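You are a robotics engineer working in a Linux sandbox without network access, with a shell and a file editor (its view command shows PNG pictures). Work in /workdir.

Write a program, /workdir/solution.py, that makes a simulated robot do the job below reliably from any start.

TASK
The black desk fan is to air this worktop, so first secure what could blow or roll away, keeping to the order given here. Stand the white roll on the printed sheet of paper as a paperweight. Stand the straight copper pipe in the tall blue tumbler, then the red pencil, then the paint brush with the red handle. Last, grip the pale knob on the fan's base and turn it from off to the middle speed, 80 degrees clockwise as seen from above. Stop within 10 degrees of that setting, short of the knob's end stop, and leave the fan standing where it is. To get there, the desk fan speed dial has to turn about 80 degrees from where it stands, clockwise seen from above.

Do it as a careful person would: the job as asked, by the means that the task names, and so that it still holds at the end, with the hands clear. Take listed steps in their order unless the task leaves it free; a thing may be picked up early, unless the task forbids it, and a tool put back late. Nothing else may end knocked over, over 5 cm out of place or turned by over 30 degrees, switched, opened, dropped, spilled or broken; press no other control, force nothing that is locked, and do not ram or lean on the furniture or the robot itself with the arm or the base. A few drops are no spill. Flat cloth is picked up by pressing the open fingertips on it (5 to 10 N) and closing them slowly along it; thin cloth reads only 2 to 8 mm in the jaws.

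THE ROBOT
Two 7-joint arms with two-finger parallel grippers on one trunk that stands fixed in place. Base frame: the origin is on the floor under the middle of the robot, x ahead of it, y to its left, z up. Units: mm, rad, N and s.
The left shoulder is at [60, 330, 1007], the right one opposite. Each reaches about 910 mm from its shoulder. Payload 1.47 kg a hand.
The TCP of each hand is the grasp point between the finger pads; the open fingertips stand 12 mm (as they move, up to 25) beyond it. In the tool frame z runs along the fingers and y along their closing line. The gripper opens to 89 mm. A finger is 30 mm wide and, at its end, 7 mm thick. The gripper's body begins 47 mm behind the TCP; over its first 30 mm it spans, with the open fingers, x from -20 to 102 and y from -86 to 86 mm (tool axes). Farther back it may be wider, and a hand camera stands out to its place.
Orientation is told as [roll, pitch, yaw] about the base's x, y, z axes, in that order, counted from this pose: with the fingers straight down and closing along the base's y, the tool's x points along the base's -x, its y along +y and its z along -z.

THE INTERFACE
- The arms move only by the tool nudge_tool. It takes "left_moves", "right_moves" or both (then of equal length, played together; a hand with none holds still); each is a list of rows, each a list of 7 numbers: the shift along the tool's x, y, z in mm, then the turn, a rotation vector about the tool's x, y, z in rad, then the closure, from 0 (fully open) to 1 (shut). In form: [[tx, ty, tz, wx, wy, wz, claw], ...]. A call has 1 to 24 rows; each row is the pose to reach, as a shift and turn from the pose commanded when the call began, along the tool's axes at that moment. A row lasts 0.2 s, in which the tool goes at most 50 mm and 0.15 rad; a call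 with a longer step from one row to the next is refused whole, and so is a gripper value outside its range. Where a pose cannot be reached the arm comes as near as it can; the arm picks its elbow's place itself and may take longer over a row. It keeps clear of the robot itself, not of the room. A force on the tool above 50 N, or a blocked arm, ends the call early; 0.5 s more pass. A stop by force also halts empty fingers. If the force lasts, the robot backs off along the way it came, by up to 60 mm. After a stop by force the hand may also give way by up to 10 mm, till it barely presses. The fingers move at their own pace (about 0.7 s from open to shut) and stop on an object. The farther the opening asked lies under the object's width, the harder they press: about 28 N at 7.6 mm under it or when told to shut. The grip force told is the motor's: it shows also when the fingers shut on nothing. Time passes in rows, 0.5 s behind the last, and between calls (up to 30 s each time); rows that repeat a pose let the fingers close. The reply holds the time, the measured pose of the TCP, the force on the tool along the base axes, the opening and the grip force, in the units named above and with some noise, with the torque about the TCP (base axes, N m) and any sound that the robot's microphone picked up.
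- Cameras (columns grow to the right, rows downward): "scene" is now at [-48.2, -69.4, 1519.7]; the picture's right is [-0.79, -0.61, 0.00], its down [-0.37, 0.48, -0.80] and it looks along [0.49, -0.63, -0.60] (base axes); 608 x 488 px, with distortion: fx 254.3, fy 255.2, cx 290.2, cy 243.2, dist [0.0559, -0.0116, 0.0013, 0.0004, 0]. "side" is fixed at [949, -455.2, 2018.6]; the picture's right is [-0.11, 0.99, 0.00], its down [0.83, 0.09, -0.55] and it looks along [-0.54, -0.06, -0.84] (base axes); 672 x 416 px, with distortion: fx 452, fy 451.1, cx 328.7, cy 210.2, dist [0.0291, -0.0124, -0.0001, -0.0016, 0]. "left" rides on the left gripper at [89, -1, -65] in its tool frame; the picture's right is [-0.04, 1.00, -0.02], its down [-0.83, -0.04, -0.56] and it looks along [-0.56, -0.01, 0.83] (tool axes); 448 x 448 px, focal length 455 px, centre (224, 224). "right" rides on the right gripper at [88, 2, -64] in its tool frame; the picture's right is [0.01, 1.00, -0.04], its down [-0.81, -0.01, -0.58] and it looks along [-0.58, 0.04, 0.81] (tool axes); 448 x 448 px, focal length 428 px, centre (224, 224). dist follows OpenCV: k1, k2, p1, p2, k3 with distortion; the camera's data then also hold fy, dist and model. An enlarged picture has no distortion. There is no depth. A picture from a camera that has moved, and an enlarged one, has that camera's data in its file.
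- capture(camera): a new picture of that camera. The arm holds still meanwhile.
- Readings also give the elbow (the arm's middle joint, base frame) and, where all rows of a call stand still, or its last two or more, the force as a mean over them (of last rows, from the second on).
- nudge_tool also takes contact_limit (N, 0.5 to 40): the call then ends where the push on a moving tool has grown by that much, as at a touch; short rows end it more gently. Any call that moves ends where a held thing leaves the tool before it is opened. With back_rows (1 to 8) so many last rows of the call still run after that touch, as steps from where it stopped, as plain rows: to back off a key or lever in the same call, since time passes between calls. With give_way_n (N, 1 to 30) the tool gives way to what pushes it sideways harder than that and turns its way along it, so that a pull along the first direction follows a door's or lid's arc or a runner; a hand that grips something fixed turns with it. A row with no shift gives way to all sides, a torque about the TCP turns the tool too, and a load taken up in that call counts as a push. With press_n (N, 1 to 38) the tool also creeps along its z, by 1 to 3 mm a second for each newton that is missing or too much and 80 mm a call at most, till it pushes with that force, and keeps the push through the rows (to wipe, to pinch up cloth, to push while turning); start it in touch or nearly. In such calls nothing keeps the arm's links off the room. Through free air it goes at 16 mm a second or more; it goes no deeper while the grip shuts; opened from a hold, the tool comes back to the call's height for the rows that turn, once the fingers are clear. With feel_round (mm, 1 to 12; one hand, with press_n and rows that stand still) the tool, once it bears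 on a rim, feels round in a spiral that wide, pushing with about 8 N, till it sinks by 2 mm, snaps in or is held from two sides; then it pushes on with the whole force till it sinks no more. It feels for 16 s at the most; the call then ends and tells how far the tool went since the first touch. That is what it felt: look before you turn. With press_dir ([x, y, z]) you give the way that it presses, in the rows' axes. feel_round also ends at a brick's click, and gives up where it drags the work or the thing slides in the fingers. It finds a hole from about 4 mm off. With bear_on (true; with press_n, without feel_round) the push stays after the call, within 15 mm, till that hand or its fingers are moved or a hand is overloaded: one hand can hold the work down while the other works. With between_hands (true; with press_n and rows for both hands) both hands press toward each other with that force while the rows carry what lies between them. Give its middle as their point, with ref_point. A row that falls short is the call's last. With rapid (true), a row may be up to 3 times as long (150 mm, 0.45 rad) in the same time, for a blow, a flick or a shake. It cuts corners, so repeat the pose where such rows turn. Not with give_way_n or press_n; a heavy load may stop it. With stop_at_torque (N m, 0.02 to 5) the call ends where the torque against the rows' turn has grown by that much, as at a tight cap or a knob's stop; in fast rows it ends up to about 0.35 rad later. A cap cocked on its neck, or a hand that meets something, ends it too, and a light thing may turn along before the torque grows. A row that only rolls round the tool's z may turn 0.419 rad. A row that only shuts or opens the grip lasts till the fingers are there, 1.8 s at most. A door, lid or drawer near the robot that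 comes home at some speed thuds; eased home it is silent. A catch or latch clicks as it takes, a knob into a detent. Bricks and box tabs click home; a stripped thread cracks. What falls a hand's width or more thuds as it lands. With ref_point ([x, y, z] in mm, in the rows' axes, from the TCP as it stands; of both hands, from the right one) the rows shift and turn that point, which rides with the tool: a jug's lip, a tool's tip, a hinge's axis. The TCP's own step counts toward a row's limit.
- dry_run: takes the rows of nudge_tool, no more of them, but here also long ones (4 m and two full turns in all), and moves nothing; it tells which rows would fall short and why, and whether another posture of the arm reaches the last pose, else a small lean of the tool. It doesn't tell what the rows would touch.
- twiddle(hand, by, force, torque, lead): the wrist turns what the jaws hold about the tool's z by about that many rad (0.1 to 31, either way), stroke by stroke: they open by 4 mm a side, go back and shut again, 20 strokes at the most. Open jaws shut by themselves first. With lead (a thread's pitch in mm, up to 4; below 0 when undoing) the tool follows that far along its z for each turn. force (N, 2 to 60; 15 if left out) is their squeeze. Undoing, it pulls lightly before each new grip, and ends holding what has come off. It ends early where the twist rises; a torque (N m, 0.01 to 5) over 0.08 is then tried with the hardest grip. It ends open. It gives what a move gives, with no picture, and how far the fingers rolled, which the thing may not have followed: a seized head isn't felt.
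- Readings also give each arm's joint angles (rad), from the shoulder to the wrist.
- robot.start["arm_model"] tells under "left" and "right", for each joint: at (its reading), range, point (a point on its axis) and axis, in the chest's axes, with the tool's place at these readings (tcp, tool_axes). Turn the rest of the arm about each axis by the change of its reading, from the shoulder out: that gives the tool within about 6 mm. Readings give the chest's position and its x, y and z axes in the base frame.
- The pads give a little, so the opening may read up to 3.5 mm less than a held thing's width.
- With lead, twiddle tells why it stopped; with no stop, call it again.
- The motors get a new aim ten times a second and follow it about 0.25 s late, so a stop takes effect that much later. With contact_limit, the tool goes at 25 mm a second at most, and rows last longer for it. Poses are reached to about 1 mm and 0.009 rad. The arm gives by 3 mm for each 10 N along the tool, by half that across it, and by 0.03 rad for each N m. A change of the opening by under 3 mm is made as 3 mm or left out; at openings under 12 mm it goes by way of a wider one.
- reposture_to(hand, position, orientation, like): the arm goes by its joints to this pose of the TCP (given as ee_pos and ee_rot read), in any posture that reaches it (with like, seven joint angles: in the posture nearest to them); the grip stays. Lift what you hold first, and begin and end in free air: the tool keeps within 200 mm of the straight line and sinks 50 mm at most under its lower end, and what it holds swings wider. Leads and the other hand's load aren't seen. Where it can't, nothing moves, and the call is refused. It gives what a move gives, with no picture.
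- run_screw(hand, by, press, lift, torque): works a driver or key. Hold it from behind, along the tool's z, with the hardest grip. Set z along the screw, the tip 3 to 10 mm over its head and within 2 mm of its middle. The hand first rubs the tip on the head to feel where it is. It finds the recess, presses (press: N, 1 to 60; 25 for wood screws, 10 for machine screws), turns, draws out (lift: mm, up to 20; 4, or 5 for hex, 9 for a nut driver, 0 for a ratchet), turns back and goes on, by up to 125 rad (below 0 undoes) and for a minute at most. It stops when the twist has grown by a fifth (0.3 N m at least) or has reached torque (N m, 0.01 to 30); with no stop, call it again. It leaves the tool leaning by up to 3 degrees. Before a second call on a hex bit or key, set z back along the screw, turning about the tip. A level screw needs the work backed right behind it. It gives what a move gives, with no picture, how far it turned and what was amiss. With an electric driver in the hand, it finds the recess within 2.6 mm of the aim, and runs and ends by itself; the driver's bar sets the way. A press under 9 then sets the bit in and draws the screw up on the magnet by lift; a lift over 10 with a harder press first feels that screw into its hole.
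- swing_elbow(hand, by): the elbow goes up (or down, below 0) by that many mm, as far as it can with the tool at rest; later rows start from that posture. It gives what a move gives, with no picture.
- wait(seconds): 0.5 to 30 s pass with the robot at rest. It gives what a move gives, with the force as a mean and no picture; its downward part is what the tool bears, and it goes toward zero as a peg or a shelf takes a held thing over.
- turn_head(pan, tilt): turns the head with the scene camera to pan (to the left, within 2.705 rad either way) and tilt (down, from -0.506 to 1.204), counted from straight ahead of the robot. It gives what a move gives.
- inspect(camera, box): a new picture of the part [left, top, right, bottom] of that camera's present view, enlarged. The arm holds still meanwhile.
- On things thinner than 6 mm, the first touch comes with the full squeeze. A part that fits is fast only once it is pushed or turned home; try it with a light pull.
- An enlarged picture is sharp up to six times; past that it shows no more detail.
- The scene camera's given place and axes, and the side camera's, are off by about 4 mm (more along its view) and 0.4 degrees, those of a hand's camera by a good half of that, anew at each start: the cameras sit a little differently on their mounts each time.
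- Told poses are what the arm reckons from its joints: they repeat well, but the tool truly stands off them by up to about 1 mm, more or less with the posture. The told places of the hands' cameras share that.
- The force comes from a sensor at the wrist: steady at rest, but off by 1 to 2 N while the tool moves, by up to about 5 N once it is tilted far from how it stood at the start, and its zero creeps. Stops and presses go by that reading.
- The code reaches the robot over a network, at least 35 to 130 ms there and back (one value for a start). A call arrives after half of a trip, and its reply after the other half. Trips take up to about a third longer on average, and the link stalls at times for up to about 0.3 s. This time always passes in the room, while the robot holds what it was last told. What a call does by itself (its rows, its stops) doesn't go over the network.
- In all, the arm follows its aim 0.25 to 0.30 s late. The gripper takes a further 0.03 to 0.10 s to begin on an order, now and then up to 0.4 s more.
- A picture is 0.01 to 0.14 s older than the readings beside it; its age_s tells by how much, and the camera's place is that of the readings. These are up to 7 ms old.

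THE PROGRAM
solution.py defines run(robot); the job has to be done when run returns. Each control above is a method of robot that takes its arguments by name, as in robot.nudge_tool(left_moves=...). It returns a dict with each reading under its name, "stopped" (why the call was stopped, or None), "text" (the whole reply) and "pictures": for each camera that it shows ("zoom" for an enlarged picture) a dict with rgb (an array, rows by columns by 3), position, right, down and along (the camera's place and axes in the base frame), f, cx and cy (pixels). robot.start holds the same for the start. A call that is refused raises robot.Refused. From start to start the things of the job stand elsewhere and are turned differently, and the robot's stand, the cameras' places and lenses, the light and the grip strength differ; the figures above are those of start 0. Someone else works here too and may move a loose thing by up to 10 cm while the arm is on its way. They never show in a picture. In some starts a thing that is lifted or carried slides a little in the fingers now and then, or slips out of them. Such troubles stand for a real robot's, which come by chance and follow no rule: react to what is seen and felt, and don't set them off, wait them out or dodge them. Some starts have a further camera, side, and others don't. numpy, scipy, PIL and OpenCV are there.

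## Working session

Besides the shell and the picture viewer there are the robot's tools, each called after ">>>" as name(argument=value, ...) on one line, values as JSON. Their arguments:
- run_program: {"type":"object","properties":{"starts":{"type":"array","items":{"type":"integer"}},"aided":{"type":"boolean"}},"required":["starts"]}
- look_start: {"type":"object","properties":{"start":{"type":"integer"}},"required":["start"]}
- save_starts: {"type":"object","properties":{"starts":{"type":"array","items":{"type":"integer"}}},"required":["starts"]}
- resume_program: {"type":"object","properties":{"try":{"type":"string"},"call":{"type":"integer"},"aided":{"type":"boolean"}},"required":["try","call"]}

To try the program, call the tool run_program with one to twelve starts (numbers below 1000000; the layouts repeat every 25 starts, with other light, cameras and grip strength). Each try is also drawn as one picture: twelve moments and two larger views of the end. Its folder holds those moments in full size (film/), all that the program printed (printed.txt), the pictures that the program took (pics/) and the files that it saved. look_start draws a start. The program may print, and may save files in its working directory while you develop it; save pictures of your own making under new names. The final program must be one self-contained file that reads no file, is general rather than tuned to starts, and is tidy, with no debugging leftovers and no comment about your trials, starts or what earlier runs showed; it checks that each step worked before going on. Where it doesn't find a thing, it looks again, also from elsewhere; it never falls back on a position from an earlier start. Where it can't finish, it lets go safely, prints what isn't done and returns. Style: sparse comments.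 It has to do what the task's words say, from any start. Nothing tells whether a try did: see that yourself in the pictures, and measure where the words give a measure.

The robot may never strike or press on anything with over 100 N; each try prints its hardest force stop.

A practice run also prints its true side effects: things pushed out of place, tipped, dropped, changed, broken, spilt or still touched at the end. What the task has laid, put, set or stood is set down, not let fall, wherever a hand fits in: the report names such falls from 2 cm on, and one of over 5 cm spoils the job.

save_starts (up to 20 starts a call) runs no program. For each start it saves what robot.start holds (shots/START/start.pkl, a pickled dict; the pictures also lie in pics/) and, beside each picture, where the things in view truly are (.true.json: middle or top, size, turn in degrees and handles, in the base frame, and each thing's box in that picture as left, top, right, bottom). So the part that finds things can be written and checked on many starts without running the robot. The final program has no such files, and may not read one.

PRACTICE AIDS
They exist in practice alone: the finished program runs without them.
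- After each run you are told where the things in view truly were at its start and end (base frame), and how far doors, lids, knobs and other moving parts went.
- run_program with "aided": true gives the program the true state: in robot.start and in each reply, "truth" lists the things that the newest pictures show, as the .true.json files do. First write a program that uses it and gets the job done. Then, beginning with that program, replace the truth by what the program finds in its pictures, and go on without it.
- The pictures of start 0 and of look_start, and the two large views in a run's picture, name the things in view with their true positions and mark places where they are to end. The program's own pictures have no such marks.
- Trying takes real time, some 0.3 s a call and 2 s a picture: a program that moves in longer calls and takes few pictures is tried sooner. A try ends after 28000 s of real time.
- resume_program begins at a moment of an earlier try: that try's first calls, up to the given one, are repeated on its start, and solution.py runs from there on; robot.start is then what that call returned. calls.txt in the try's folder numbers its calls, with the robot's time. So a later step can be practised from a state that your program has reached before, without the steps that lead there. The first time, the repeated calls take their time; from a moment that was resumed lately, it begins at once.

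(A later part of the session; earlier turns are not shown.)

```bash
cd /workdir && cat src/d_motion.py src/e_stereo.py
```

```text
# ---------------------------------------------------------------- moving an arm

PARKED = np.array([0, -0.35, 0, 0.6, 0, 1.2, 0])
JOINT_WEIGHTS = np.array([1, 1, 0.7, 0.7, 0.4, 0.4, 0.2])
TRAVEL_ROOM = 25.0
UNSEEN_TOP = 1440.0


class Picture:
    def __init__(self, data):
        self.rgb, self.f = np.asarray(data["rgb"], np.uint8), data["f"]
        self.eye = np.asarray(data["position"], float)
        self.axes = turn(turn_vector(np.c_[data["right"], data["down"], data["along"]]))
        self.lens = np.array([[self.f, 0, data["cx"] - 0.5], [0, self.f, data["cy"] - 0.5], [0, 0, 1]])
        self.shape = self.rgb.shape[:2]
        self.hidden = np.zeros(self.shape, np.uint8)
        self.grey = None

    def pixels(self):
        return np.indices(self.shape)[::-1].reshape(2, -1).T

    def depth(self, points):
        return (points - self.eye) @ self.axes[:, 2]

    def project(self, points):
        seen = (points - self.eye) @ self.axes @ self.lens.T
        return seen[..., :2] / np.maximum(seen[..., 2:], 1)

    def shows(self, points, border=0):
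        pixels = self.project(points)
        inside = (pixels >= border) & (pixels < np.array(self.shape[::-1]) - 1 - border)
        return inside.all(-1) & (self.depth(points) > 20)

    def rays(self, pixels):
        return np.c_[pixels, np.ones(len(pixels))] @ np.linalg.inv(self.lens).T @ self.axes.T

    def on_level(self, pixels, level):
        rays = self.rays(pixels)
        return self.eye + rays * (level - self.eye[2]) / np.minimum(rays[:, 2:], -1e-3)

    def cover(self, points):
        """The mask of the points' convex hull."""
        hull = cv2.convexHull(np.round(self.project(points) * 8).astype(np.int32))
        return cv2.fillConvexPoly(np.zeros(self.shape, np.uint8), hull, 1, shift=3)

    def hide(self, centres, radii):
        shell = unit([d for d in product((-1, 0, 1), repeat=3) if any(d)])
        for centre, radius in zip(centres, radii):
            if self.depth(centre) > radius + 25:
                self.hidden |= self.cover(centre + shell * radius * 1.15)

    def balance(self, world):
        """Take the worktop's grey from this picture, if enough of it shows."""
        pixels = self.pixels()[::37]
        points = self.on_level(pixels, world.level)
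        between_ = self.eye + np.linspace(0.3, 1, 12)[:, None, None] * (points - self.eye)
        bare = (world.spare(points) > 5) & (world.distance(between_).min(0) > 10) & (self.hidden.ravel()[::37] == 0)
        if bare.mean() > 0.06:
            self.grey = np.median(self.rgb.reshape(-1, 3)[::37][bare], 0).astype(np.float32) + 0.1
        return bare.mean() > 0.06


class Body:
    def __init__(self, robot, world):
        self.robot, self.world, self.readings = robot, world, dict(robot.start)
        self.rng = np.random.default_rng(0)
        self.arms = [Arm(self, side) for side in SIDES]

    def call(self, control, **arguments):
        try:
            reply = getattr(self.robot, control)(**arguments)
        except self.robot.Refused as refusal:
            raise Trouble(f"{control} was refused: {refusal}") from None
        self.readings.update(reply)
        return reply


class Arm:
    def __init__(self, body, side):
        self.body, self.world, self.rng, self.side = body, body.world, body.rng, side
        self.chain = Chain(body.readings, side)
        picture = Picture(body.readings["pictures"][side])
        self.camera = np.linalg.inv(self.pose) @ pose_of(picture.eye, picture.axes)
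        self.camera_fix = np.zeros(3)
        self.grey = np.full(3, 85, np.float32)
        self.closure = 0.0
        self.load = None

    def reading(self, name):
        return np.array(self.body.readings[f"{self.side}_{name}"], float)

    @property
    def q(self):
        return self.reading("joint angles")

    @property
    def gap(self):
        return float(self.reading("finger_gap"))

    @property
    def pose(self):
        axes = Rotation.from_euler("xyz", self.reading("ee_rot")).as_matrix() @ FINGERS_DOWN
        return pose_of(self.reading("ee_pos"), axes)

    @property
    def other(self):
        return next(arm for arm in self.body.arms if arm is not self)

    def balls(self, q=None):
        centres, radii = self.chain.balls(np.atleast_2d(self.q if q is None else q), hand_balls(self.gap, self.camera))
        return centres[0], radii

    def room(self, q, gap, load=None, skip=(), other_q=PARKED):
        """For each posture, the least clearance beyond the safety margins. The hand may touch the skipped things."""
        hand = hand_balls(gap, self.camera)
        centres, radii = self.chain.balls(q, hand if load is None else np.r_[hand, load.balls()])
        links, bare = len(ARM_BALLS), len(ARM_BALLS) + len(hand)
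        margins = np.zeros(len(radii))
        margins[:links], margins[links:bare - FINGER_BALLS] = 14, 4
        if self.world.level is None:
            x, y, _ = self.chain.shoulder
            off_trunk = np.hypot(centres[..., 0] - x, np.maximum(np.abs(centres[..., 1]) - abs(y), 0))
            outer = (np.maximum(centres[..., 2] - UNSEEN_TOP, 270 - off_trunk) - radii - margins).min(1)
        else:
            over = (centres[..., 2] - self.world.level - radii - margins)[:, 7:bare].min(1) + 2
            distances = np.c_[self.world.distance(centres[:, :links]), self.world.distance(centres[:, links:], skip)]
            outer = np.minimum((distances - radii - margins)[:, 3:].min(1), over * 10)

        def gaps(a, b):
            return ball_gaps(centres[:, a], radii[a], centres[:, b], radii[b])

        own = np.minimum(gaps(slice(18, None), slice(0, 8)), gaps(slice(links, None), slice(8, 17)))
        rest, rest_radii = self.other.balls(other_q)
        rest = ball_gaps(centres, radii, np.r_[rest, TRUNK_BALLS[:, :3]], np.r_[rest_radii, TRUNK_BALLS[:, 3]])
        return np.minimum.reduce([outer, 5 * (own - 5), rest - 15])

    def postures(self, goals, gap, load=None, skip=(), tries=10):
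        """Clear postures for a list of tool poses: the index of the pose, the posture and its clearance."""
        goals = np.reshape(goals, (-1, 4, 4))
        wrists = goals[:, :3, 3] - 247 * goals[:, :3, 2]
        index = np.repeat(np.flatnonzero(norm(wrists - self.chain.shoulder) < 722), tries)
        if not len(index):
            return index, np.zeros((0, 7)), np.zeros(0)
        guesses = self.chain.guesses(goals[index], self.rng)
        guesses[::tries] = self.q
        q, reached = self.chain.solve(guesses, goals[index])
        room = np.full(len(q), -1.0)
        if reached.any():
            room[reached] = self.room(q[reached], gap, load, skip)
        return index[room >= 0], q[room >= 0], room[room >= 0]

    def track(self, ways, gap, skip=(), tries=10):
        """For each series of tool poses: its cost (inf if it can't be followed) and the posture at its last pose."""
        ways = np.asarray(ways)
        costs, postures = np.full(len(ways), np.inf), np.zeros((len(ways), 7))
        index, q, room = self.postures(ways[:, 0], gap, None, skip, tries)
        strain = self.chain.strain(q)
        for k in range(1, ways.shape[1]):
            if not len(index):
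                break
            onward, reached = self.chain.solve(q, ways[index, k], 8)
            stride = np.abs(onward - q).max(1)
            room = np.minimum(room, self.room(onward, gap, None, skip))
            strain = np.maximum(strain, self.chain.strain(onward) + 3 * stride ** 2)
            good = reached & (room >= 0) & (stride < 0.6)
            index, q, room, strain = index[good], onward[good], room[good], strain[good]
        efforts = strain + self.effort(q, room)
        for k in np.argsort(-efforts):
            costs[index[k]], postures[index[k]] = efforts[k], q[k]
        return costs, postures

    def route(self, goal):
        """Postures that lead to the goal on clear straight ways of the joints."""
        start = self.q

        def room(q):
            free = self.room(q, self.gap, self.load, other_q=None)
            if self.world.level is None:
                return free
            low = np.array([[0, 0, 10, 30.0]]) if self.load is None else self.load.balls()
            centres, radii = self.chain.balls(q, np.r_[hand_balls(self.gap, self.camera), low])
            return np.minimum(free, (centres[..., 2] - radii)[:, 7:].min(1) - self.world.level)

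        def length(a, b):
            return norm((a - b) * JOINT_WEIGHTS)

        ends = room(np.array([start, goal])) - 1.5

        def clear(a, b):
            q = np.linspace(a, b, int(np.abs(a - b).max() / 0.035) + 2)
            wanted = np.minimum(ends[0] + 15 * length(q, start), ends[1] + 15 * length(q, goal))
            return (room(q) >= np.minimum(wanted, TRAVEL_ROOM)).all()

        if clear(start, goal):
            return [goal]
        for spread in (0.15, 0.3, 0.6, 1.0):
            shares = self.rng.dirichlet([1, 1, 2 * spread], 300)
            vias = shares @ [start, goal, PARKED] + self.rng.normal(0, spread, (300, 7))
            vias = np.clip(vias, self.chain.low + 0.15, self.chain.high - 0.15)
            vias = vias[(room(vias) > TRAVEL_ROOM) & (vias[:, 3] > 0.55)]
            firsts, lasts = [], []
            for via in vias[np.argsort(length(vias, start) + length(vias, goal))][:90]:
                leaves, arrives = clear(start, via), clear(via, goal)
                if leaves and arrives:
                    return [via, goal]
                firsts += [via] * int(leaves)
                lasts += [via] * int(arrives)
            for first, last in sorted(product(firsts[:12], lasts[:12]), key=lambda pair: length(*pair)):
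                if clear(first, last):
                    return [first, last, goal]
        raise Trouble("no clear way for the arm")

    def swing(self, goal):
        """Go straight by the joints, in legs that keep the tool near its chord."""
        poses = self.chain.pose(np.linspace(self.q, goal, 13))
        way = poses[:, :3, 3]
        if norm(way - np.linspace(way[0], way[-1], 13)).max() > 130 or way[:, 2].min() < way[[0, -1], 2].min() - 30:
            self.swing((self.q + goal) / 2)
            return self.swing(goal)
        orientation = Rotation.from_matrix(poses[-1, :3, :3] @ FINGERS_DOWN).as_euler("xyz")
        reply = self.body.call("reposture_to", hand=self.side, position=way[-1].tolist(),
                               orientation=orientation.tolist(), like=goal.tolist())
        if reply["stopped"]:
            raise Trouble(f"the arm was stopped: {reply['stopped']}")

    def travel(self, goal):
        for q in self.route(goal):
            self.swing(q)

    def park(self):
        if norm(self.pose[:3, 3] - self.chain.pose(PARKED)[:3, 3]) > 20:
            self.travel(PARKED)

    def go(self, goal):
        self.other.park()
        self.travel(goal)

    def rise(self):
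        """Draw the arm up over its shoulder before anything has been seen."""
        raised = PARKED.copy()
        raised[0], raised[6] = self.chain.sense * bearing(self.pose[:3, 3] - self.chain.shoulder), 0.8 * self.q[6]
        self.swing(raised)
        self.swing(PARKED)

    def follow(self, poses, **options):
        """Pass through the poses, one row each; tells why the arm stopped early."""
        for first in range(0, len(poses), 24):
            steps = np.linalg.inv(self.pose) @ np.array(poses[first:first + 24])
            rows = [[*map(float, step[:3, 3]), *map(float, turn_vector(step[:3, :3])), self.closure] for step in steps]
            stopped = self.body.call("nudge_tool", **{f"{self.side}_moves": rows}, **options)["stopped"]
            if stopped:
                return stopped
        return None

    def line(self, goal, pace=25.0, **options):
        here = self.pose
        angle = norm(turn_vector(goal[:3, :3] @ here[:3, :3].T))
        steps = int(max(norm(goal[:3, 3] - here[:3, 3]) / pace, angle / 0.1)) + 1
        return self.follow(between(here, goal, steps), **options)

    def move(self, goal, pace=25.0, **options):
        stopped = self.line(goal, pace, **options)
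        if stopped:
            raise Trouble(f"the hand was stopped: {stopped}")

    def jaws(self, gap):
        self.closure = float(np.clip(1 - gap / FULL_GAP, 0, 1))
        self.body.call("nudge_tool", **{f"{self.side}_moves": [[0, 0, 0, 0, 0, 0, self.closure]] * 3})

    def picture(self, box=None):
        if box is None:
            data = self.body.call("capture", camera=self.side)["pictures"][self.side]
        else:
            data = self.body.call("inspect", camera=self.side, box=box)["pictures"]["zoom"]
        picture = Picture(data)
        picture.eye = picture.eye + self.pose[:3, :3] @ self.camera_fix
        for arm in self.body.arms:
            picture.hide(*arm.balls())
        picture.hide(TRUNK_BALLS[:, :3], TRUNK_BALLS[:, 3])
        for sign in (-1, 1):
            finger = product((-18, 18), sign * (self.gap / 2 + np.array([-1.5, 9])), tip_length(self.gap) + np.array([2.5, -40]))
            picture.hidden |= picture.cover(apply(self.pose, list(finger)))
        picture.grey = self.grey
        if self.world.worktop and picture.balance(self.world):
            self.grey = picture.grey
        return picture

    def aim(self, eye, target, roll=0.0):
        """The tool pose that puts the hand's camera at eye, looking at target."""
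        along = unit(target - eye)
        right = unit(np.cross(along, UP))
        return pose_of(eye, np.c_[right, np.cross(along, right), along] @ turn(UP * roll)) @ np.linalg.inv(self.camera)

    def effort(self, q, room):
        return 2 * (1 - np.minimum(room, 20) / 20) ** 2 + 0.15 * norm((q - self.q) * JOINT_WEIGHTS)
# ---------------------------------------------------------------- depth from pairs of pictures

def stereo_depth(a, b, nearest=190.0):
    """The depth of each pixel of a, or nan."""
    x = unit(b.eye - a.eye)
    y = unit(np.cross(a.axes[:, 2], x))
    axes, f = np.c_[x, y, np.cross(x, y)], a.f
    span = int(f * norm(b.eye - a.eye) / nearest) // 16 * 16 + 16
    rays = a.rays(a.pixels()) @ axes
    flat = f * rays[:, :2] / rays[:, 2:]
    centre = [span, 0] - flat.min(0)
    lens = np.array([[f, 0, centre[0]], [0, f, centre[1]], [0, 0, 1]])
    size = tuple(int(v) + 2 for v in flat.max(0) + centre)
    pair = [cv2.warpPerspective(cv2.GaussianBlur(p.rgb, (0, 0), 0.7), lens @ axes.T @ p.axes @ np.linalg.inv(p.lens), size)
            for p in (a, b)]
    matcher = cv2.StereoSGBM_create(0, span, 5, P1=300, P2=2400, disp12MaxDiff=1, preFilterCap=63, uniquenessRatio=8,
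                                    speckleWindowSize=40, speckleRange=1, mode=cv2.STEREO_SGBM_MODE_HH)
    columns, rows = np.round(flat + centre).astype(int).T
    disparity = matcher.compute(*pair)[rows, columns] / 16
    return f * norm(b.eye - a.eye) / np.where(disparity > 1, disparity, np.nan) / rays[:, 2]


def cloud_of(pictures):
    """The points on which both other pictures agree with the middle one, and their colours."""
    before, middle, after = pictures
    first, second = stereo_depth(middle, before), stereo_depth(middle, after)
    good = (np.abs(first - second) < 0.025 * first) & (middle.hidden.ravel() == 0)
    points = middle.eye + middle.rays(middle.pixels()) * (first + second)[:, None] / 2
    return points[good], middle.rgb.reshape(-1, 3)[good]
```

```bash
cd /workdir && cat src/f_vision.py src/g_plan.py
```

```text
# ---------------------------------------------------------------- finding things in pictures

USUAL_SIZE = {"roll": [71, 71, 96], "sheet": [208, 147, 0.5], "tumbler": [73, 73, 180],
              "pipe": [120, 14, 14], "pencil": [126, 13, 7], "brush": [220, 51, 17]}
COLOUR = {"roll": "white", "sheet": "white", "tumbler": "blue", "pipe": "copper", "pencil": "red", "brush": "red"}
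COLOURED_SHARE = {"pipe": 1.0, "pencil": 0.84, "brush": 0.57}


@dataclass
class Sighting:
    thing: Thing
    misfit: float


def colour_mask(picture, colour):
    """Colours are judged against the worktop's grey."""
    shades = cv2.GaussianBlur(picture.rgb.astype(np.float32), (0, 0), 0.8) / picture.grey
    r, g, b = np.moveaxis(shades, -1, 0)
    most, least = shades.max(-1), shades.min(-1)
    saturation, hue = (most - least) / (most + 0.05), (g - b) / (r - least + 1e-3)
    warm = (r == most) & (r > 0.4)
    masks = {"white": (least > 1.5) & (saturation < 0.2),
             "blue": b - np.maximum(r, g) > 0.08 * (b + 0.05),
             "copper": warm & (saturation > 0.3) & (hue > 0.2) & (hue < 0.65),
             "red": warm & (saturation > 0.33) & (hue > -0.35) & (hue <= 0.2)}
    return (masks[colour] & (picture.hidden == 0)).astype(np.uint8)


def disc(radius):
    return cv2.getStructuringElement(cv2.MORPH_ELLIPSE, (2 * max(1, round(radius)) + 1,) * 2)


def blobs(picture, mask, least=25):
    """For each larger patch of the mask: its pixels, and whether it is wholly in view."""
    blind = cv2.dilate(picture.hidden, disc(2), borderType=cv2.BORDER_CONSTANT, borderValue=1)
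    outlines = cv2.findContours(mask, cv2.RETR_EXTERNAL, cv2.CHAIN_APPROX_SIMPLE)[0]
    for outline in sorted(outlines, key=cv2.contourArea)[-8:]:
        patch = cv2.drawContours(np.zeros_like(mask), [outline], 0, 1, -1)
        if patch.sum() >= least:
            yield np.argwhere(patch)[:, ::-1], not (patch & blind).any()


def fit_rod(picture, name, pixels, level):
    size = np.array(USUAL_SIZE[name], float)
    points = picture.on_level(pixels, level + 0.6 * size[2])
    centre = points.mean(0)
    axis = np.linalg.eigh(np.cov(points.T))[1][:, 2]
    along, across = (points - centre) @ axis, (points - centre) @ np.cross(UP, axis)
    low, high = np.percentile(along, [0.5, 99.5])
    ends = [np.ptp(across[part]) for part in (along < low + 0.15 * (high - low), along > high - 0.15 * (high - low))]
    centre += axis * (low + high) / 2
    size[0] = (high - low) / COLOURED_SHARE[name]
    size[1] = across.std() * 12 ** 0.5
    if name == "brush":
        axis, size[1] = axis * np.sign(ends[0] - ends[1] + 1e-6), max(ends)
        centre -= axis * (size[0] - high + low) / 2
    return Thing(name, None, size).at([*centre[:2], level], bearing(axis)), 0.0


def fit_sheet(picture, name, pixels, level):
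    points = picture.on_level(cv2.convexHull(pixels.astype(np.int32))[:, 0], level)
    centre, sides, angle = cv2.minAreaRect(points[:, :2].astype(np.float32))
    sheet = Thing(name, None, np.array([max(sides), min(sides), 0.5]))
    sheet = sheet.at([*centre, level], rad(angle if sides[0] > sides[1] else angle + 90))
    return sheet, abs(1 - len(pixels) / max(picture.cover(sheet.corners()).sum(), 1)) / 0.15


def fit_cylinder(picture, name, pixels, level):
    """Match the reach of the outline in all directions."""
    directions = heading(np.linspace(0, 2 * np.pi, 36, endpoint=False))[:, :2].T
    reach = (pixels @ directions).max(0)
    width, _, height = USUAL_SIZE[name]
    guess = picture.on_level(pixels.mean(0)[None], level + height / 2)[0]
    scale = picture.depth(guess) / picture.f

    def model(p):
        return Thing(name, pose_of([p[0], p[1], level]), p[[2, 2, 3]])

    def misses(p):
        return np.r_[((picture.project(model(p).corners()) @ directions).max(0) - reach) * scale,
                     (p[2] - width) / 10, (p[3] - p[2] * height / width) / 3]

    fit = least_squares(misses, [*guess[:2], width, height], loss="soft_l1", max_nfev=20)
    filled = len(pixels) / max(picture.cover(model(fit.x).corners()).sum(), 1)
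    return model(fit.x), max(np.abs(fit.fun).mean() / 2.5, (1 - filled) / 0.25)


def sightings(picture, name, world):
    """What may be the named thing, the likeliest first. A misfit under 1 is a sure sighting."""
    mask, usual = colour_mask(picture, COLOUR[name]), np.array(USUAL_SIZE[name])
    per_mm = picture.f / max(picture.eye[2] - world.level, 200)
    if name in RODS:
        mask, fit = cv2.morphologyEx(mask, cv2.MORPH_CLOSE, disc(3 * per_mm)), fit_rod
    else:
        mask = ndimage.binary_fill_holes(cv2.morphologyEx(mask, cv2.MORPH_CLOSE, disc(per_mm))).astype(np.uint8)
        mask, fit = cv2.morphologyEx(mask, cv2.MORPH_OPEN, disc(7 * per_mm)), fit_cylinder if name in ROUND else fit_sheet
    found = []
    for pixels, whole in blobs(picture, mask):
        if picture.rays(pixels)[:, 2].max() > -0.15:
            continue
        thing, misfit = fit(picture, name, pixels, world.level)
        if world.on_worktop(thing.foot):
            misfit = max(misfit, (np.abs(thing.size - usual) / (0.12 * usual + 5)).max())
            found.append(Sighting(thing, misfit + (0 if whole else 1)))
    return sorted(found, key=lambda sighting: sighting.misfit)


def fit_fan(points, level):
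    """The fan is the tallest thing on the worktop."""
    heights = points[:, 2] - level
    high = points[(heights > 320) & (heights < 480)]
    if len(high) < 100:
        return None
    some = high[::len(high) // 300 + 1]
    crown = some[np.argmax((norm(some[:, None] - some) < 90).sum(1))]
    height = np.percentile(high[norm(high - crown) < 130, 2], 97) - level
    near = np.unique(np.round(points[(norm((points - crown)[:, :2]) < 190) & (heights > 215)] / 10), axis=0) * 10

    def model(p):
        return Thing("fan", None, np.full(3, p[3])).at([p[0], p[1], level] + 0.07 * p[3] * heading(p[2]), p[2])

    fits = [least_squares(lambda p: model(p).distance(near) + 4, [*crown[:2], yaw, height], loss="cauchy", f_scale=8,
                          x_scale=[10, 10, 0.1, 10], max_nfev=25) for yaw in np.arange(8) * np.pi / 4]
    return model(min(fits, key=lambda fit: fit.cost).x)


def chart(world, triples):
    """Fill the world from the survey's pictures; returns the sightings of each thing."""
    clouds = [cloud_of(triple) for triple in triples]
    points = np.concatenate([points for points, _ in clouds])
    near = norm(points[:, :2]) < 1450
    counts, edges = np.histogram(points[near, 2], np.arange(600, 1200, 5))
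    world.level = edges[np.argmax(ndimage.gaussian_filter1d(counts, 2))] + 2.5
    plain = []
    for cloud, colours in clouds:
        flat = np.abs(cloud[:, 2] - world.level) < 20
        shades = colours / np.median(colours[flat] if flat.any() else [[1, 1, 1]], 0)
        plain.append(((shades > 0.55) & (shades < 1.5)).all(1))
    kept = near & (points[:, 2] > world.level - 30)
    world.worktop = Worktop(world.level, points[kept], np.concatenate(plain)[kept])
    pictures = [picture for triple in triples for picture in triple[::2]]
    pictures = [picture for picture in pictures if picture.balance(world)]
    seen = {name: sorted((s for picture in pictures for s in sightings(picture, name, world)), key=lambda s: s.misfit)
            for name in USUAL_SIZE}
    things = [found[0].thing for found in seen.values() if found and found[0].misfit < 2]
    things.append(fit_fan(points[kept & world.on_worktop(points)], world.level))
    world.things = {thing.name: thing for thing in things if thing}
    world.worktop.discount(world.things.values())
    return seen
# ---------------------------------------------------------------- choosing grips and places

PAD = np.array([[x, 0, -z] for x in np.linspace(-15, 15, 31) for z in range(37)], float)
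RELAY_COST = 3.0


@dataclass
class Grip:
    """The tool's pose in a thing's frame."""
    pose: np.ndarray
    width: float
    cost: float


@dataclass
class Pick:
    arm: Arm
    grip: Grip
    posture: np.ndarray
    cost: float
    relay: np.ndarray = None


def opening_for(thing):
    return min(FULL_GAP, thing.size[1] + 26)


def low_grip(axes, width, height, along=0.0):
    """The pose in which the pads just reach the ground and bear on a low thing at along."""
    pad = (PAD + tip_length(width) * UP) @ axes.T
    lowest = pad[:, 2].min()
    bearing_point = pad[pad[:, 2] < lowest + height].mean(0)
    return pose_of([along - bearing_point[0], -bearing_point[1], -lowest], axes)


def grips_for(thing):
    length, width, height = thing.size
    grips = []
    if thing.name == "roll":
        for azimuth, tilt, camera_up in product(range(0, 360, 15), range(0, 81, 20), (False, True)):
            axes = tool_axes(rad(azimuth), rad(tilt), camera_up)
            grips.append(Grip(pose_of((height - 24) * UP - 3 * axes[:, 2], axes), width, (tilt / 80) ** 2))
        return grips
    if thing.name == "brush":
        places = [(-0.19, width, 0), (-0.3, width, 1.5), (-0.42, width, 3), (0.12, 0.4 * width, 0), (0.36, 0.6 * width, 1)]
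    else:
        places = [(share, width, 0) for share in (-0.38, -0.2, 0, 0.2, 0.38)]
    for (share, width, cost), tilt, camera_up in product(places, range(-60, 61, 15), (False, True)):
        pose = low_grip(tool_axes(0.0, rad(tilt), camera_up), width, height, share * length)
        grips.append(Grip(pose, width, cost + (tilt / 60) ** 4))
    return grips


def straight_way(goal, back, steps=4):
    return [shifted(goal, np.multiply(back, k / steps)) for k in range(steps + 1)]


def pick_way(goal):
    """From the grip out to where the hand's camera sees the thing."""
    above = shifted(goal, 25 * UP)
    return [goal] + straight_way(above, -90 * goal[:3, 2], 3)


def pick_costs(arm, thing, poses, grips):
    ways = [pick_way(pose @ grip.pose) for pose in poses for grip in grips]
    costs, postures = arm.track(ways, opening_for(thing), [thing.name], tries=8)
    costs = costs.reshape(len(poses), -1) + [grip.cost for grip in grips]
    return costs, postures.reshape(len(poses), -1, 7)


def seat_in_tumbler(arm, rod, grip, tumbler):
    """The lowest tool pose that has the rod in the tumbler, in the tumbler's frame, and the height of its lower end."""
    sign = -1 if rod.name != "brush" and grip.pose[0, 3] > 0 else 1
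    ends = np.array([[1, 0, 0], [-1, 0, 0]]) * sign * rod.size[0] / 2 + rod.size[2] / 2 * UP
    balls, inner, rim = hand_balls(rod.size[1] + 6, arm.camera), tumbler.size[1] / 2 - TUMBLER_WALL, tumbler.size[2]
    upright = pose_of([0, 0, 0], turn([0, sign * np.pi / 2, 0]))
    upright = shifted(upright, -apply(upright, ends[0]))
    heights = np.arange(rim + 40, 9, -2.0)
    centres = apply(upright @ grip.pose, balls[:, :3]) + heights[:, None, None] * UP
    clear = np.cumprod((replace(tumbler, pose=np.eye(4)).distance(centres) - balls[:, 3]).min(1) > 4).sum()
    return shifted(upright @ grip.pose, heights[clear - 1] * UP), heights[clear - 1]


def goal_ways(arm, thing, grip):
    """Ways back from where the held thing is to end, and their costs."""
    things = arm.world.things
    if thing.name == "roll":
        sheet = things["sheet"]
        offsets = [(0, 0), (-40, 0), (40, 0), (0, -20), (0, 20)]
        goals = [(pose_of(apply(sheet.pose, [*offset, 0]), turn(UP * rad(yaw))) @ grip.pose, norm(offset) / 20)
                 for offset in offsets for yaw in range(0, 360, 30)]
        return [straight_way(goal, 70 * UP - 20 * goal[:3, 2]) for goal, _ in goals], [cost for _, cost in goals]
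    tumbler = things["tumbler"]
    seat, height = seat_in_tumbler(arm, thing, grip, tumbler)
    goals = [pose_of(tumbler.foot, turn(UP * rad(yaw))) @ seat for yaw in range(0, 360, 20)]
    cost = FALL_WEIGHT * height if height < 95 else np.inf
    return [straight_way(goal, (tumbler.size[2] + 25 - height) * UP) for goal in goals], [cost] * len(goals)

FALL_WEIGHT = 1 / 20


def goal_cost(arm, thing, grip):
    ways, extras = goal_ways(arm, thing, grip)
    if np.isinf(extras).all():
        return np.inf
    return (arm.track(ways, opening_for(thing), [thing.name] + ["tumbler"] * (thing.name in RODS), tries=8)[0] + extras).min()


def goal_costs(arm, thing, grips):
    """Grips that differ only by a turn about the upright share their cost."""
    known = {}
    for grip in grips:
        key = tuple(np.round([*grip.pose[2], grip.pose[:3, 3] @ grip.pose[:3, 2], grip.pose[:3, 3] @ grip.pose[:3, 0]], 2) + 0.0)
        if key not in known:
            known[key] = goal_cost(arm, thing, grip)
        yield known[key]


def relay_poses(body, thing):
    """Poses on bare worktop where the thing could be put down for a new grip."""
    world = body.world
    spots = world.spots(45, [thing.name])
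    spots = spots[np.min([norm(spots - arm.chain.shoulder) for arm in body.arms], 0) < 780]
    if not len(spots):
        return []
    laid = [thing.at(spot, body.rng.uniform(0, 2 * np.pi)) for spot in body.rng.choice(spots, 400)]
    laid = [other for other in laid if world.spare(other.balls()[:, :3], [thing.name]).min() > 35]
    return [other.pose for other in laid[:90]]


def plan_pick(body, thing):
    """The best grip: one that gets the thing to its goal, or else to a place from where another one does."""
    grips = grips_for(thing)
    picking = {arm: [part[0] for part in pick_costs(arm, thing, [thing.pose], grips)] for arm in body.arms}
    ending = {arm: np.array(list(goal_costs(arm, thing, grips))) for arm in body.arms}
    picks = [Pick(arm, grip, posture, cost) for arm in body.arms
             for grip, posture, cost in zip(grips, picking[arm][1], picking[arm][0] + ending[arm])]
    best = min(picks, key=lambda pick: pick.cost)
    own = np.array([grip.cost for grip in grips])
    poses = relay_poses(body, thing) if best.cost > min((costs + own).min() for costs in ending.values()) + RELAY_COST else []
    if poses:
        onward = np.full(len(poses), np.inf)
        for arm in body.arms:
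            chosen = np.argsort(ending[arm] + own)[:5]
            costs = pick_costs(arm, thing, poses, [grips[k] for k in chosen])[0]
            onward = np.minimum(onward, (costs + ending[arm][chosen]).min(1))
        for arm in body.arms:
            chosen = np.argsort(picking[arm][0])[:4]
            costs = pick_costs(arm, thing, poses, [grips[k] for k in chosen])[0] + picking[arm][0][chosen]
            costs = costs / 2 + onward[:, None] + RELAY_COST
            place, k = np.unravel_index(np.argmin(costs), costs.shape)
            if costs[place, k] < best.cost:
                best = Pick(arm, grips[chosen[k]], picking[arm][1][chosen[k]], costs[place, k], poses[place])
    if np.isinf(best.cost):
        raise Trouble(f"no arm can take the {thing.name} to its place")
    return best
```

```bash
cd /workdir && cat dev/x_phys.py dev/common.py dev/fake.py dev/t6.py dev/t8.py dev/par.sh dev/mos.py dev/summ.py; ls runs | head -60
```

```text
import pickle
NAMES={'roll':'masking film roll','sheet':'delivery note','pipe':'copper pipe offcut','tumbler':'tall tumbler','pencil':'carpenters pencil','brush':'paint brush','knob':'desk fan speed dial'}
LOG=[]; TRUTH={}
np.set_printoptions(precision=1,suppress=True,linewidth=200)
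_picture=Arm.picture
def picture(self,box=None,tag=''):
    p=_picture(self,box); rd=self.body.readings
    TRUTH.update({t['name']:t for t in rd.get('truth',[])})
    LOG.append((self.side,dict({k:v for k,v in rd.items() if k not in('pictures','arm_model')},tag=tag),rd['pictures'][self.side if box is None else 'zoom'],p.hidden))
    return p
Arm.picture=picture
def tr(n):
    t=TRUTH[NAMES[n]]; return {k:t[k] for k in ('centre','yaw','tilt','foot_top_z','now') if k in t}

def survey_stop(body, azimuth):
    target = TRUNK_BALLS[0, :3] * [1, 1, 0] + 880 * heading(azimuth) + 1060 * UP
    arm = min(body.arms, key=lambda arm: norm(target - arm.chain.shoulder))
    away = (target - arm.chain.shoulder) * [1, 1, 0]
    out, across = unit(away), np.cross(UP, unit(away))
    options = list(product(np.clip(norm(away) - 430, 210, 320) + np.array([0, -40, 40, 80]), (640, 610)))
    ways = [[arm.aim(arm.chain.shoulder + reach * out + height * UP + shift, target)
             for shift in (-35 * across, 55 * out + 10 * UP, 35 * across)] for reach, height in options]
    costs, postures = arm.track(ways, FULL_GAP, tries=30)
    best = np.argmin(costs + 0.3 * np.arange(len(ways)))
    arm.go(postures[best])
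    pictures = [arm.picture()]
    for pose in ways[best][1::-1]:
        arm.move(pose)
        pictures.append(arm.picture())
    return pictures

def look(body, target, distance, elevations, skip, tag):
    options=[]
    eyes=np.array([target+distance*(np.cos(rad(e))*heading(rad(a))+np.sin(rad(e))*UP) for e in elevations for a in range(0,360,20)])
    pref=np.repeat(np.arange(len(elevations)),18)*0.7
    k=np.linspace(30/distance,1,25)[:,None,None]
    sight=body.world.distance(target+k*(eyes-target),skip).min(0)
    pref=pref+4*np.clip(1-sight/60,0,2)**2
    for arm in body.arms:
        for roll in (0,np.pi):
            c,q=arm.track([[arm.aim(e,target,roll)] for e in eyes],FULL_GAP,tries=6)
            i=np.argmin(c+pref); options.append((c[i]+pref[i],arm,q[i]))
    c,arm,q=min(options,key=lambda o:o[0])
    if np.isinf(c): print('no look',tag); return
    arm.go(q); return arm.picture(tag=tag)

def true_thing(w,n):
    t=TRUTH[NAMES[n]]
    if n=='sheet':
        C=np.array(t['own_corners']); e=C[2]-C[1]; size=[norm(e),norm(C[1]-C[0]),0.5]; yaw=bearing(e)
    else: size=t['size']; yaw=rad(t['yaw'])+(np.pi if n=='brush' else 0)
    if n=='pipe': size=[size[0],14,14]
    w.things[n]=Thing(n,None,np.array(size,float)).at([*t['centre'][:2],w.level],yaw); return w.things[n]

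def st(arm,what): print('  ',what,arm.pose[:3,3],'F',arm.reading('force'),'gap',arm.gap,arm.reading('grip_force'),'t',arm.body.readings['t'],arm.body.readings['text'][:110].split('\n')[0] if arm.body.readings['stopped'] else '')

def transfer(body,n):
    w=body.world
    look(body,w.things[n].middle,340,(75,60,45) if n in RODS else (55,45,70),[n],'look '+n)
    th=true_thing(w,n); p=plan_pick(body,th); arm=p.arm; G=p.grip.pose
    print(n,arm.side,'tilt',np.degrees(np.arccos(-G[2,2])),G[0,2],'up' if G[2,0]>0 else 'down',p.cost,p.relay is not None,tr(n))
    arm.go(p.posture); arm.picture(tag='glance '+n); print('  glance',tr(n))
    if norm(true_thing(w,n).foot-th.foot)>4: print('  MOVED'); return False
    goal=th.pose@G; way=pick_way(goal)
    arm.jaws(opening_for(th)); arm.move(way[1])
    if n=='roll': arm.move(goal,5,contact_limit=8)
    else:
        lift=(tip_length(p.grip.width)-tip_length(arm.gap))*-goal[2,2]
        arm.move(shifted(goal,5*UP),7); st(arm,'above')
        r=arm.line(shifted(goal,-(6+lift)*UP),1.2,contact_limit=4); st(arm,'touch'); print('   err',arm.pose[2,3]-goal[2,3]+lift)
        goal=shifted(goal,(arm.pose[2,3]-goal[2,3]+lift+1)*UP); arm.move(goal); st(arm,'raised')
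    arm.jaws(0); st(arm,'closed'); arm.picture(tag='closed '+n); print('  ',tr(n))
    arm.load=replace(th,pose=np.linalg.inv(arm.pose)@th.pose); del w.things[n]
    r=arm.follow(between(arm.pose,way[1],3)+between(way[1],way[-1],6)); st(arm,'lifted'); arm.picture(tag='lifted '+n); print('  ',tr(n))
    if p.relay is not None: ways,extra=[pick_way(p.relay@G)],[0]
    else: ways,extra=goal_ways(arm,th,p.grip)
    c,q=arm.track(ways,opening_for(th),['tumbler']*(n in RODS and p.relay is None)); i=np.argmin(c+extra); way=ways[i]
    try: arm.go(q[i])
    except Trouble as e: print('  ',e)
    st(arm,'carried'); arm.picture(tag='carried '+n); print('  ',tr(n),tr('tumbler'),tr('sheet'))
    if arm.gap>4:
        if n=='roll' or p.relay is not None:
            arm.move(shifted(way[0],8*UP),15); arm.line(shifted(way[0],-6*UP),1.2,contact_limit=4)
        else: arm.line(way[0],8,contact_limit=4)
        st(arm,'down'); arm.picture(tag='down '+n); print('  ',tr(n))
        arm.jaws(arm.gap+10 if n in RODS else 89); print('   heard',body.readings.pop('heard',None)); arm.move(way[-1],15); arm.jaws(89); ok=p.relay is None
    else: ok=False; arm.jaws(89)
    arm.load=None; arm.picture(tag='after '+n); print('  after',tr(n),tr('tumbler'))
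    if n=='roll' or not ok: true_thing(w,n)
    if ok and n in RODS: look(body,w.things['tumbler'].foot+180*UP,230,(89,84,78),['tumbler'],'inside '+n)
    if ok and n=='roll': look(body,w.things['roll'].middle,340,(55,45,70),['roll'],'placed roll')
    return ok

def run(robot):
  try:
    TRUTH.update({t['name']:t for t in robot.start.get('truth',[])})
    w=World(); body=Body(robot,w)
    for arm in body.arms: arm.rise()
    pan=robot.start['head pan, tilt'][0]
    chart(w,[survey_stop(body,pan+rad(a)) for a in (30,10,-10,-30)])
    print('level',w.level,tr('tumbler')); w.level=TRUTH['tall tumbler']['foot_top_z'][0]
    for n in USUAL_SIZE: true_thing(w,n)
    w.worktop.discount(w.things.values())
    look(body,w.things['fan'].foot+50*UP,260,(50,42,35),[],'look knob')
    look(body,w.things['tumbler'].middle,360,(50,60,40),['tumbler'],'look tumbler')
    look(body,w.things['sheet'].middle,420,(70,55,45),[],'look sheet')
    for n in ('roll','pipe','pencil','brush'):
        for k in range(3):
            try:
                if transfer(body,n): break
            except Trouble as e:
                print('TROUBLE',e)
                if any(a.load for a in body.arms): return
  finally: pickle.dump((robot.start,LOG),open('log.pkl','wb'))
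import sys,pickle,json,glob,os,time; sys.path.insert(0,'/workdir/dev')
import numpy as np
np.set_printoptions(precision=2,suppress=True,linewidth=170)
def shot(s):
    d=pickle.load(open(f'/workdir/shots/{s}/start.pkl','rb')); T={}
    for f in glob.glob(f'/workdir/shots/{s}/pics/*.true.json'):
        for t in json.load(open(f))['things']: T[t['name']]=t
    return d,T
SHOTS=sorted(int(s) for s in os.listdir('/workdir/shots'))
NAMES={'roll':'masking film roll','sheet':'delivery note','pipe':'copper pipe offcut','tumbler':'tall tumbler','pencil':'carpenters pencil','brush':'paint brush','knob':'desk fan speed dial'}
def survey_log(path):
    import sol
    st,L=pickle.load(open(path,'rb'))[:2]; P=[]; T={t['name']:t for t in st.get('truth',[])}
    for side,rd,data,hid in L:
        p=sol.Picture(data); p.hidden=hid; p.side=side; p.rd=rd; P.append(p)
        T.update({t['name']:t for t in rd.get('truth',[])})
    return st,P,T
def true_things(T):
    import sol
    z=T['tall tumbler']['foot_top_z'][0] if 'tall tumbler' in T else T['paint brush']['foot_top_z'][0]; out={}
    for k,n in NAMES.items():
        if n not in T: continue
        t=T[n]; c=np.array([*t['centre'][:2],z])
        if k=='sheet':
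            C=np.array(t['own_corners']); e=C[2]-C[1]; size=[sol.norm(e),sol.norm(C[1]-C[0]),0.5]; yaw=sol.bearing(e)
        elif k=='knob':
            s=(t['centre'][2]-z)/47; c[2]=t['pivot'][2]; size=[29*s,29*s,22*s]; yaw=0
        else: size=t['size']; yaw=np.radians(t['yaw'])+(np.pi if k=='brush' else 0)
        out[k]=sol.Thing(k,sol.pose_of(c,sol.turn(sol.UP*yaw)),np.array(size,float))
    return z,out
from common import *
import sol
from sol import *
class Fake:
    class Refused(Exception): pass
    def __init__(s,d):
        s.start=d; s.C={k:Chain(d,k) for k in SIDES}; s.q={k:np.array(d[k+'_joint angles']) for k in SIDES}; s.gap={k:88.7 for k in SIDES}; s.n=0; s.way=[]
        s.cam={k:np.linalg.inv(s.C[k].pose(s.q[k]))@pose_of(d['pictures'][k]['position'],np.c_[d['pictures'][k]['right'],d['pictures'][k]['down'],d['pictures'][k]['along']]) for k in SIDES}
    def state(s):
        r={'stopped':None}; s.n+=1
        for k in SIDES:
            T=s.C[k].pose(s.q[k]); r[k+'_ee_pos']=T[:3,3]; r[k+'_ee_rot']=Rotation.from_matrix(T[:3,:3]@FINGERS_DOWN).as_euler('xyz'); r[k+'_joint angles']=s.q[k]; r[k+'_finger_gap']=s.gap[k]
        return r
    def reposture_to(s,hand,position,orientation,like): s.way.append((hand,s.q[hand],np.array(like))); s.q[hand]=np.array(like); return s.state()
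    def capture(s,camera):
        T=s.C[camera].pose(s.q[camera])@s.cam[camera]
        return {'stopped':None,'pictures':{camera:dict(s.start['pictures'][camera],position=T[:3,3],right=T[:3,0],down=T[:3,1],along=T[:3,2])}}
from common import *
from sol import *
for s in sys.argv[1:]:
    st,P,T=survey_log(f'/workdir/runs/{s}/log.pkl'); z,th=true_things(T)
    w=World(); t=time.time(); seen=chart(w,[P[k:k+3] for k in range(0,min(12,len(P)),3)])
    print(s,'level',w.level-z,round(time.time()-t,1))
    for n,f in seen.items():
        if not f: print('  ',n,'none'); continue
        a=f[0].thing; b=th[n]
        print('  ',n,[round(x.misfit,1) for x in f[:3]],(a.foot-b.foot)[:2],round(np.degrees(wrapped(a.yaw-b.yaw,2*np.pi if n=='brush' else np.pi))) if n not in ROUND else '',a.size-b.size,'false',[round(x.misfit,1) for x in f if norm(x.thing.foot-b.foot)>120][:1])
from fake import *
def true_world(T):
    z,th=true_things(T); w=World(); w.level=z
    k=th.pop('knob'); v=T.get('desk fan vanes')
    sh=th['sheet']; 
    yaw=bearing(-np.array(v['axis'])) if v else bearing(-sh.pose[:3,0]*np.sign(sh.pose[:3,0]@sh.foot))
    th['fan']=Thing('fan',None,np.full(3,th['tumbler'].size[2]/180*400)).at([*k.foot[:2],z],yaw)
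    pts=np.array([t.foot+90*heading(a) for t in th.values() for a in np.arange(6.)])
    hull=cv2.convexHull(pts[:,:2].astype(np.float32))
    g=np.array([[x,y,z] for x in np.arange(pts[:,0].min(),pts[:,0].max(),7) for y in np.arange(pts[:,1].min(),pts[:,1].max(),7) if cv2.pointPolygonTest(hull,(x,y),False)>0])
    w.worktop=Worktop(z,g,np.ones(len(g),bool)); w.things=th
    return w,k
if __name__=='__main__':
  for s in map(int,sys.argv[1:]):
    d,T=shot(s); w,k=true_world(T)
    r=Fake(d); r.q={k:PARKED.copy() for k in SIDES}; body=Body(r,w); body.readings.update(r.state())
    out=[]; t=time.time()
    for n in ('roll','pipe','pencil','brush'):
        try:
            p=plan_pick(body,w.things[n]); G=p.grip.pose
            tilt=np.degrees(np.arccos(-G[2,2]))*(1 if n=='roll' else -np.sign(G[0,2]*G[0,3]+1e-9) if n!='brush' else np.sign(G[0,2]))
            fall=seat_in_tumbler(p.arm,w.things[n],p.grip,w.things['tumbler'])[1]-7 if n in RODS else 0
            out.append(f"{n}:{p.arm.side[0]} t{tilt:.0f}{'u' if G[2,0]>0 else 'd'} f{fall:.0f} c{p.cost:.1f}{' RELAY' if p.relay is not None else ''}")
        except Trouble as e: out.append(n+':FAIL')
        if n=='roll': w.things[n]=w.things[n].at(w.things['sheet'].foot,0.)
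        else: del w.things[n]
    print(s,' | '.join(out),round(time.time()-t),flush=True)
#!/bin/bash
# par.sh script args... : split args over two processes
export OMP_NUM_THREADS=1 OPENBLAS_NUM_THREADS=1; s=$1; shift; n=$((($#+1)/2))
python3 $s "${@:1:$n}" > /tmp/a.txt 2>&1 & python3 $s "${@:$((n+1))}" > /tmp/b.txt 2>&1; wait; cat /tmp/a.txt /tmp/b.txt | sed 's/np.float64//g'
import sys
from PIL import Image, ImageDraw
out=sys.argv[1]; cols=int(sys.argv[2]); cell=int(sys.argv[3]); fs=sys.argv[4:]
ims=[Image.open(f).convert('RGB') for f in fs]
ims=[im.resize((round(im.width*cell/max(im.size)),round(im.height*cell/max(im.size))),Image.LANCZOS) for im in ims]
h=max(i.height for i in ims); w=max(i.width for i in ims)
W=Image.new('RGB',(cols*w,((len(ims)+cols-1)//cols)*h))
for i,im in enumerate(ims):
    ImageDraw.Draw(im).text((3,3),'/'.join(fs[i].split('/')[-3:]).replace('pics/',''),fill=(255,255,0))
    W.paste(im,((i%cols)*w,(i//cols)*h))
W.save(out)
import pickle,json,glob,os,numpy as np
ss=sorted(int(s) for s in os.listdir('shots'))
for s in ss:
    d=pickle.load(open(f'shots/{s}/start.pkl','rb'))
    T={}
    for f in glob.glob(f'shots/{s}/pics/*.true.json'):
        for t in json.load(open(f))['things']: T[t['name']]=t
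    print(s,list(d['pictures']),d['right_ee_pos'],d['right_ee_rot'],d['left_ee_pos'],d['head pan, tilt'],d['chest position'])
    for n,t in T.items(): print('    ',n,t['centre'],t.get('size',''),t.get('yaw',''),t.get('tilt',''),t.get('foot_top_z',''),t.get('now',''),t.get('shut_open',''))
003_start3
004_start4
005_start4
006_start4
007_start13
007_start2
007_start4
008_start0
008_start13
008_start14
008_start18
008_start21
008_start22
008_start27
008_start8
009_start4
010_start101
010_start102
010_start103
010_start105
010_start106
010_start108
010_start110
010_start111
010_start112
010_start114
010_start116
010_start120
011_start110
012_start110
013_start110
014_start103
```

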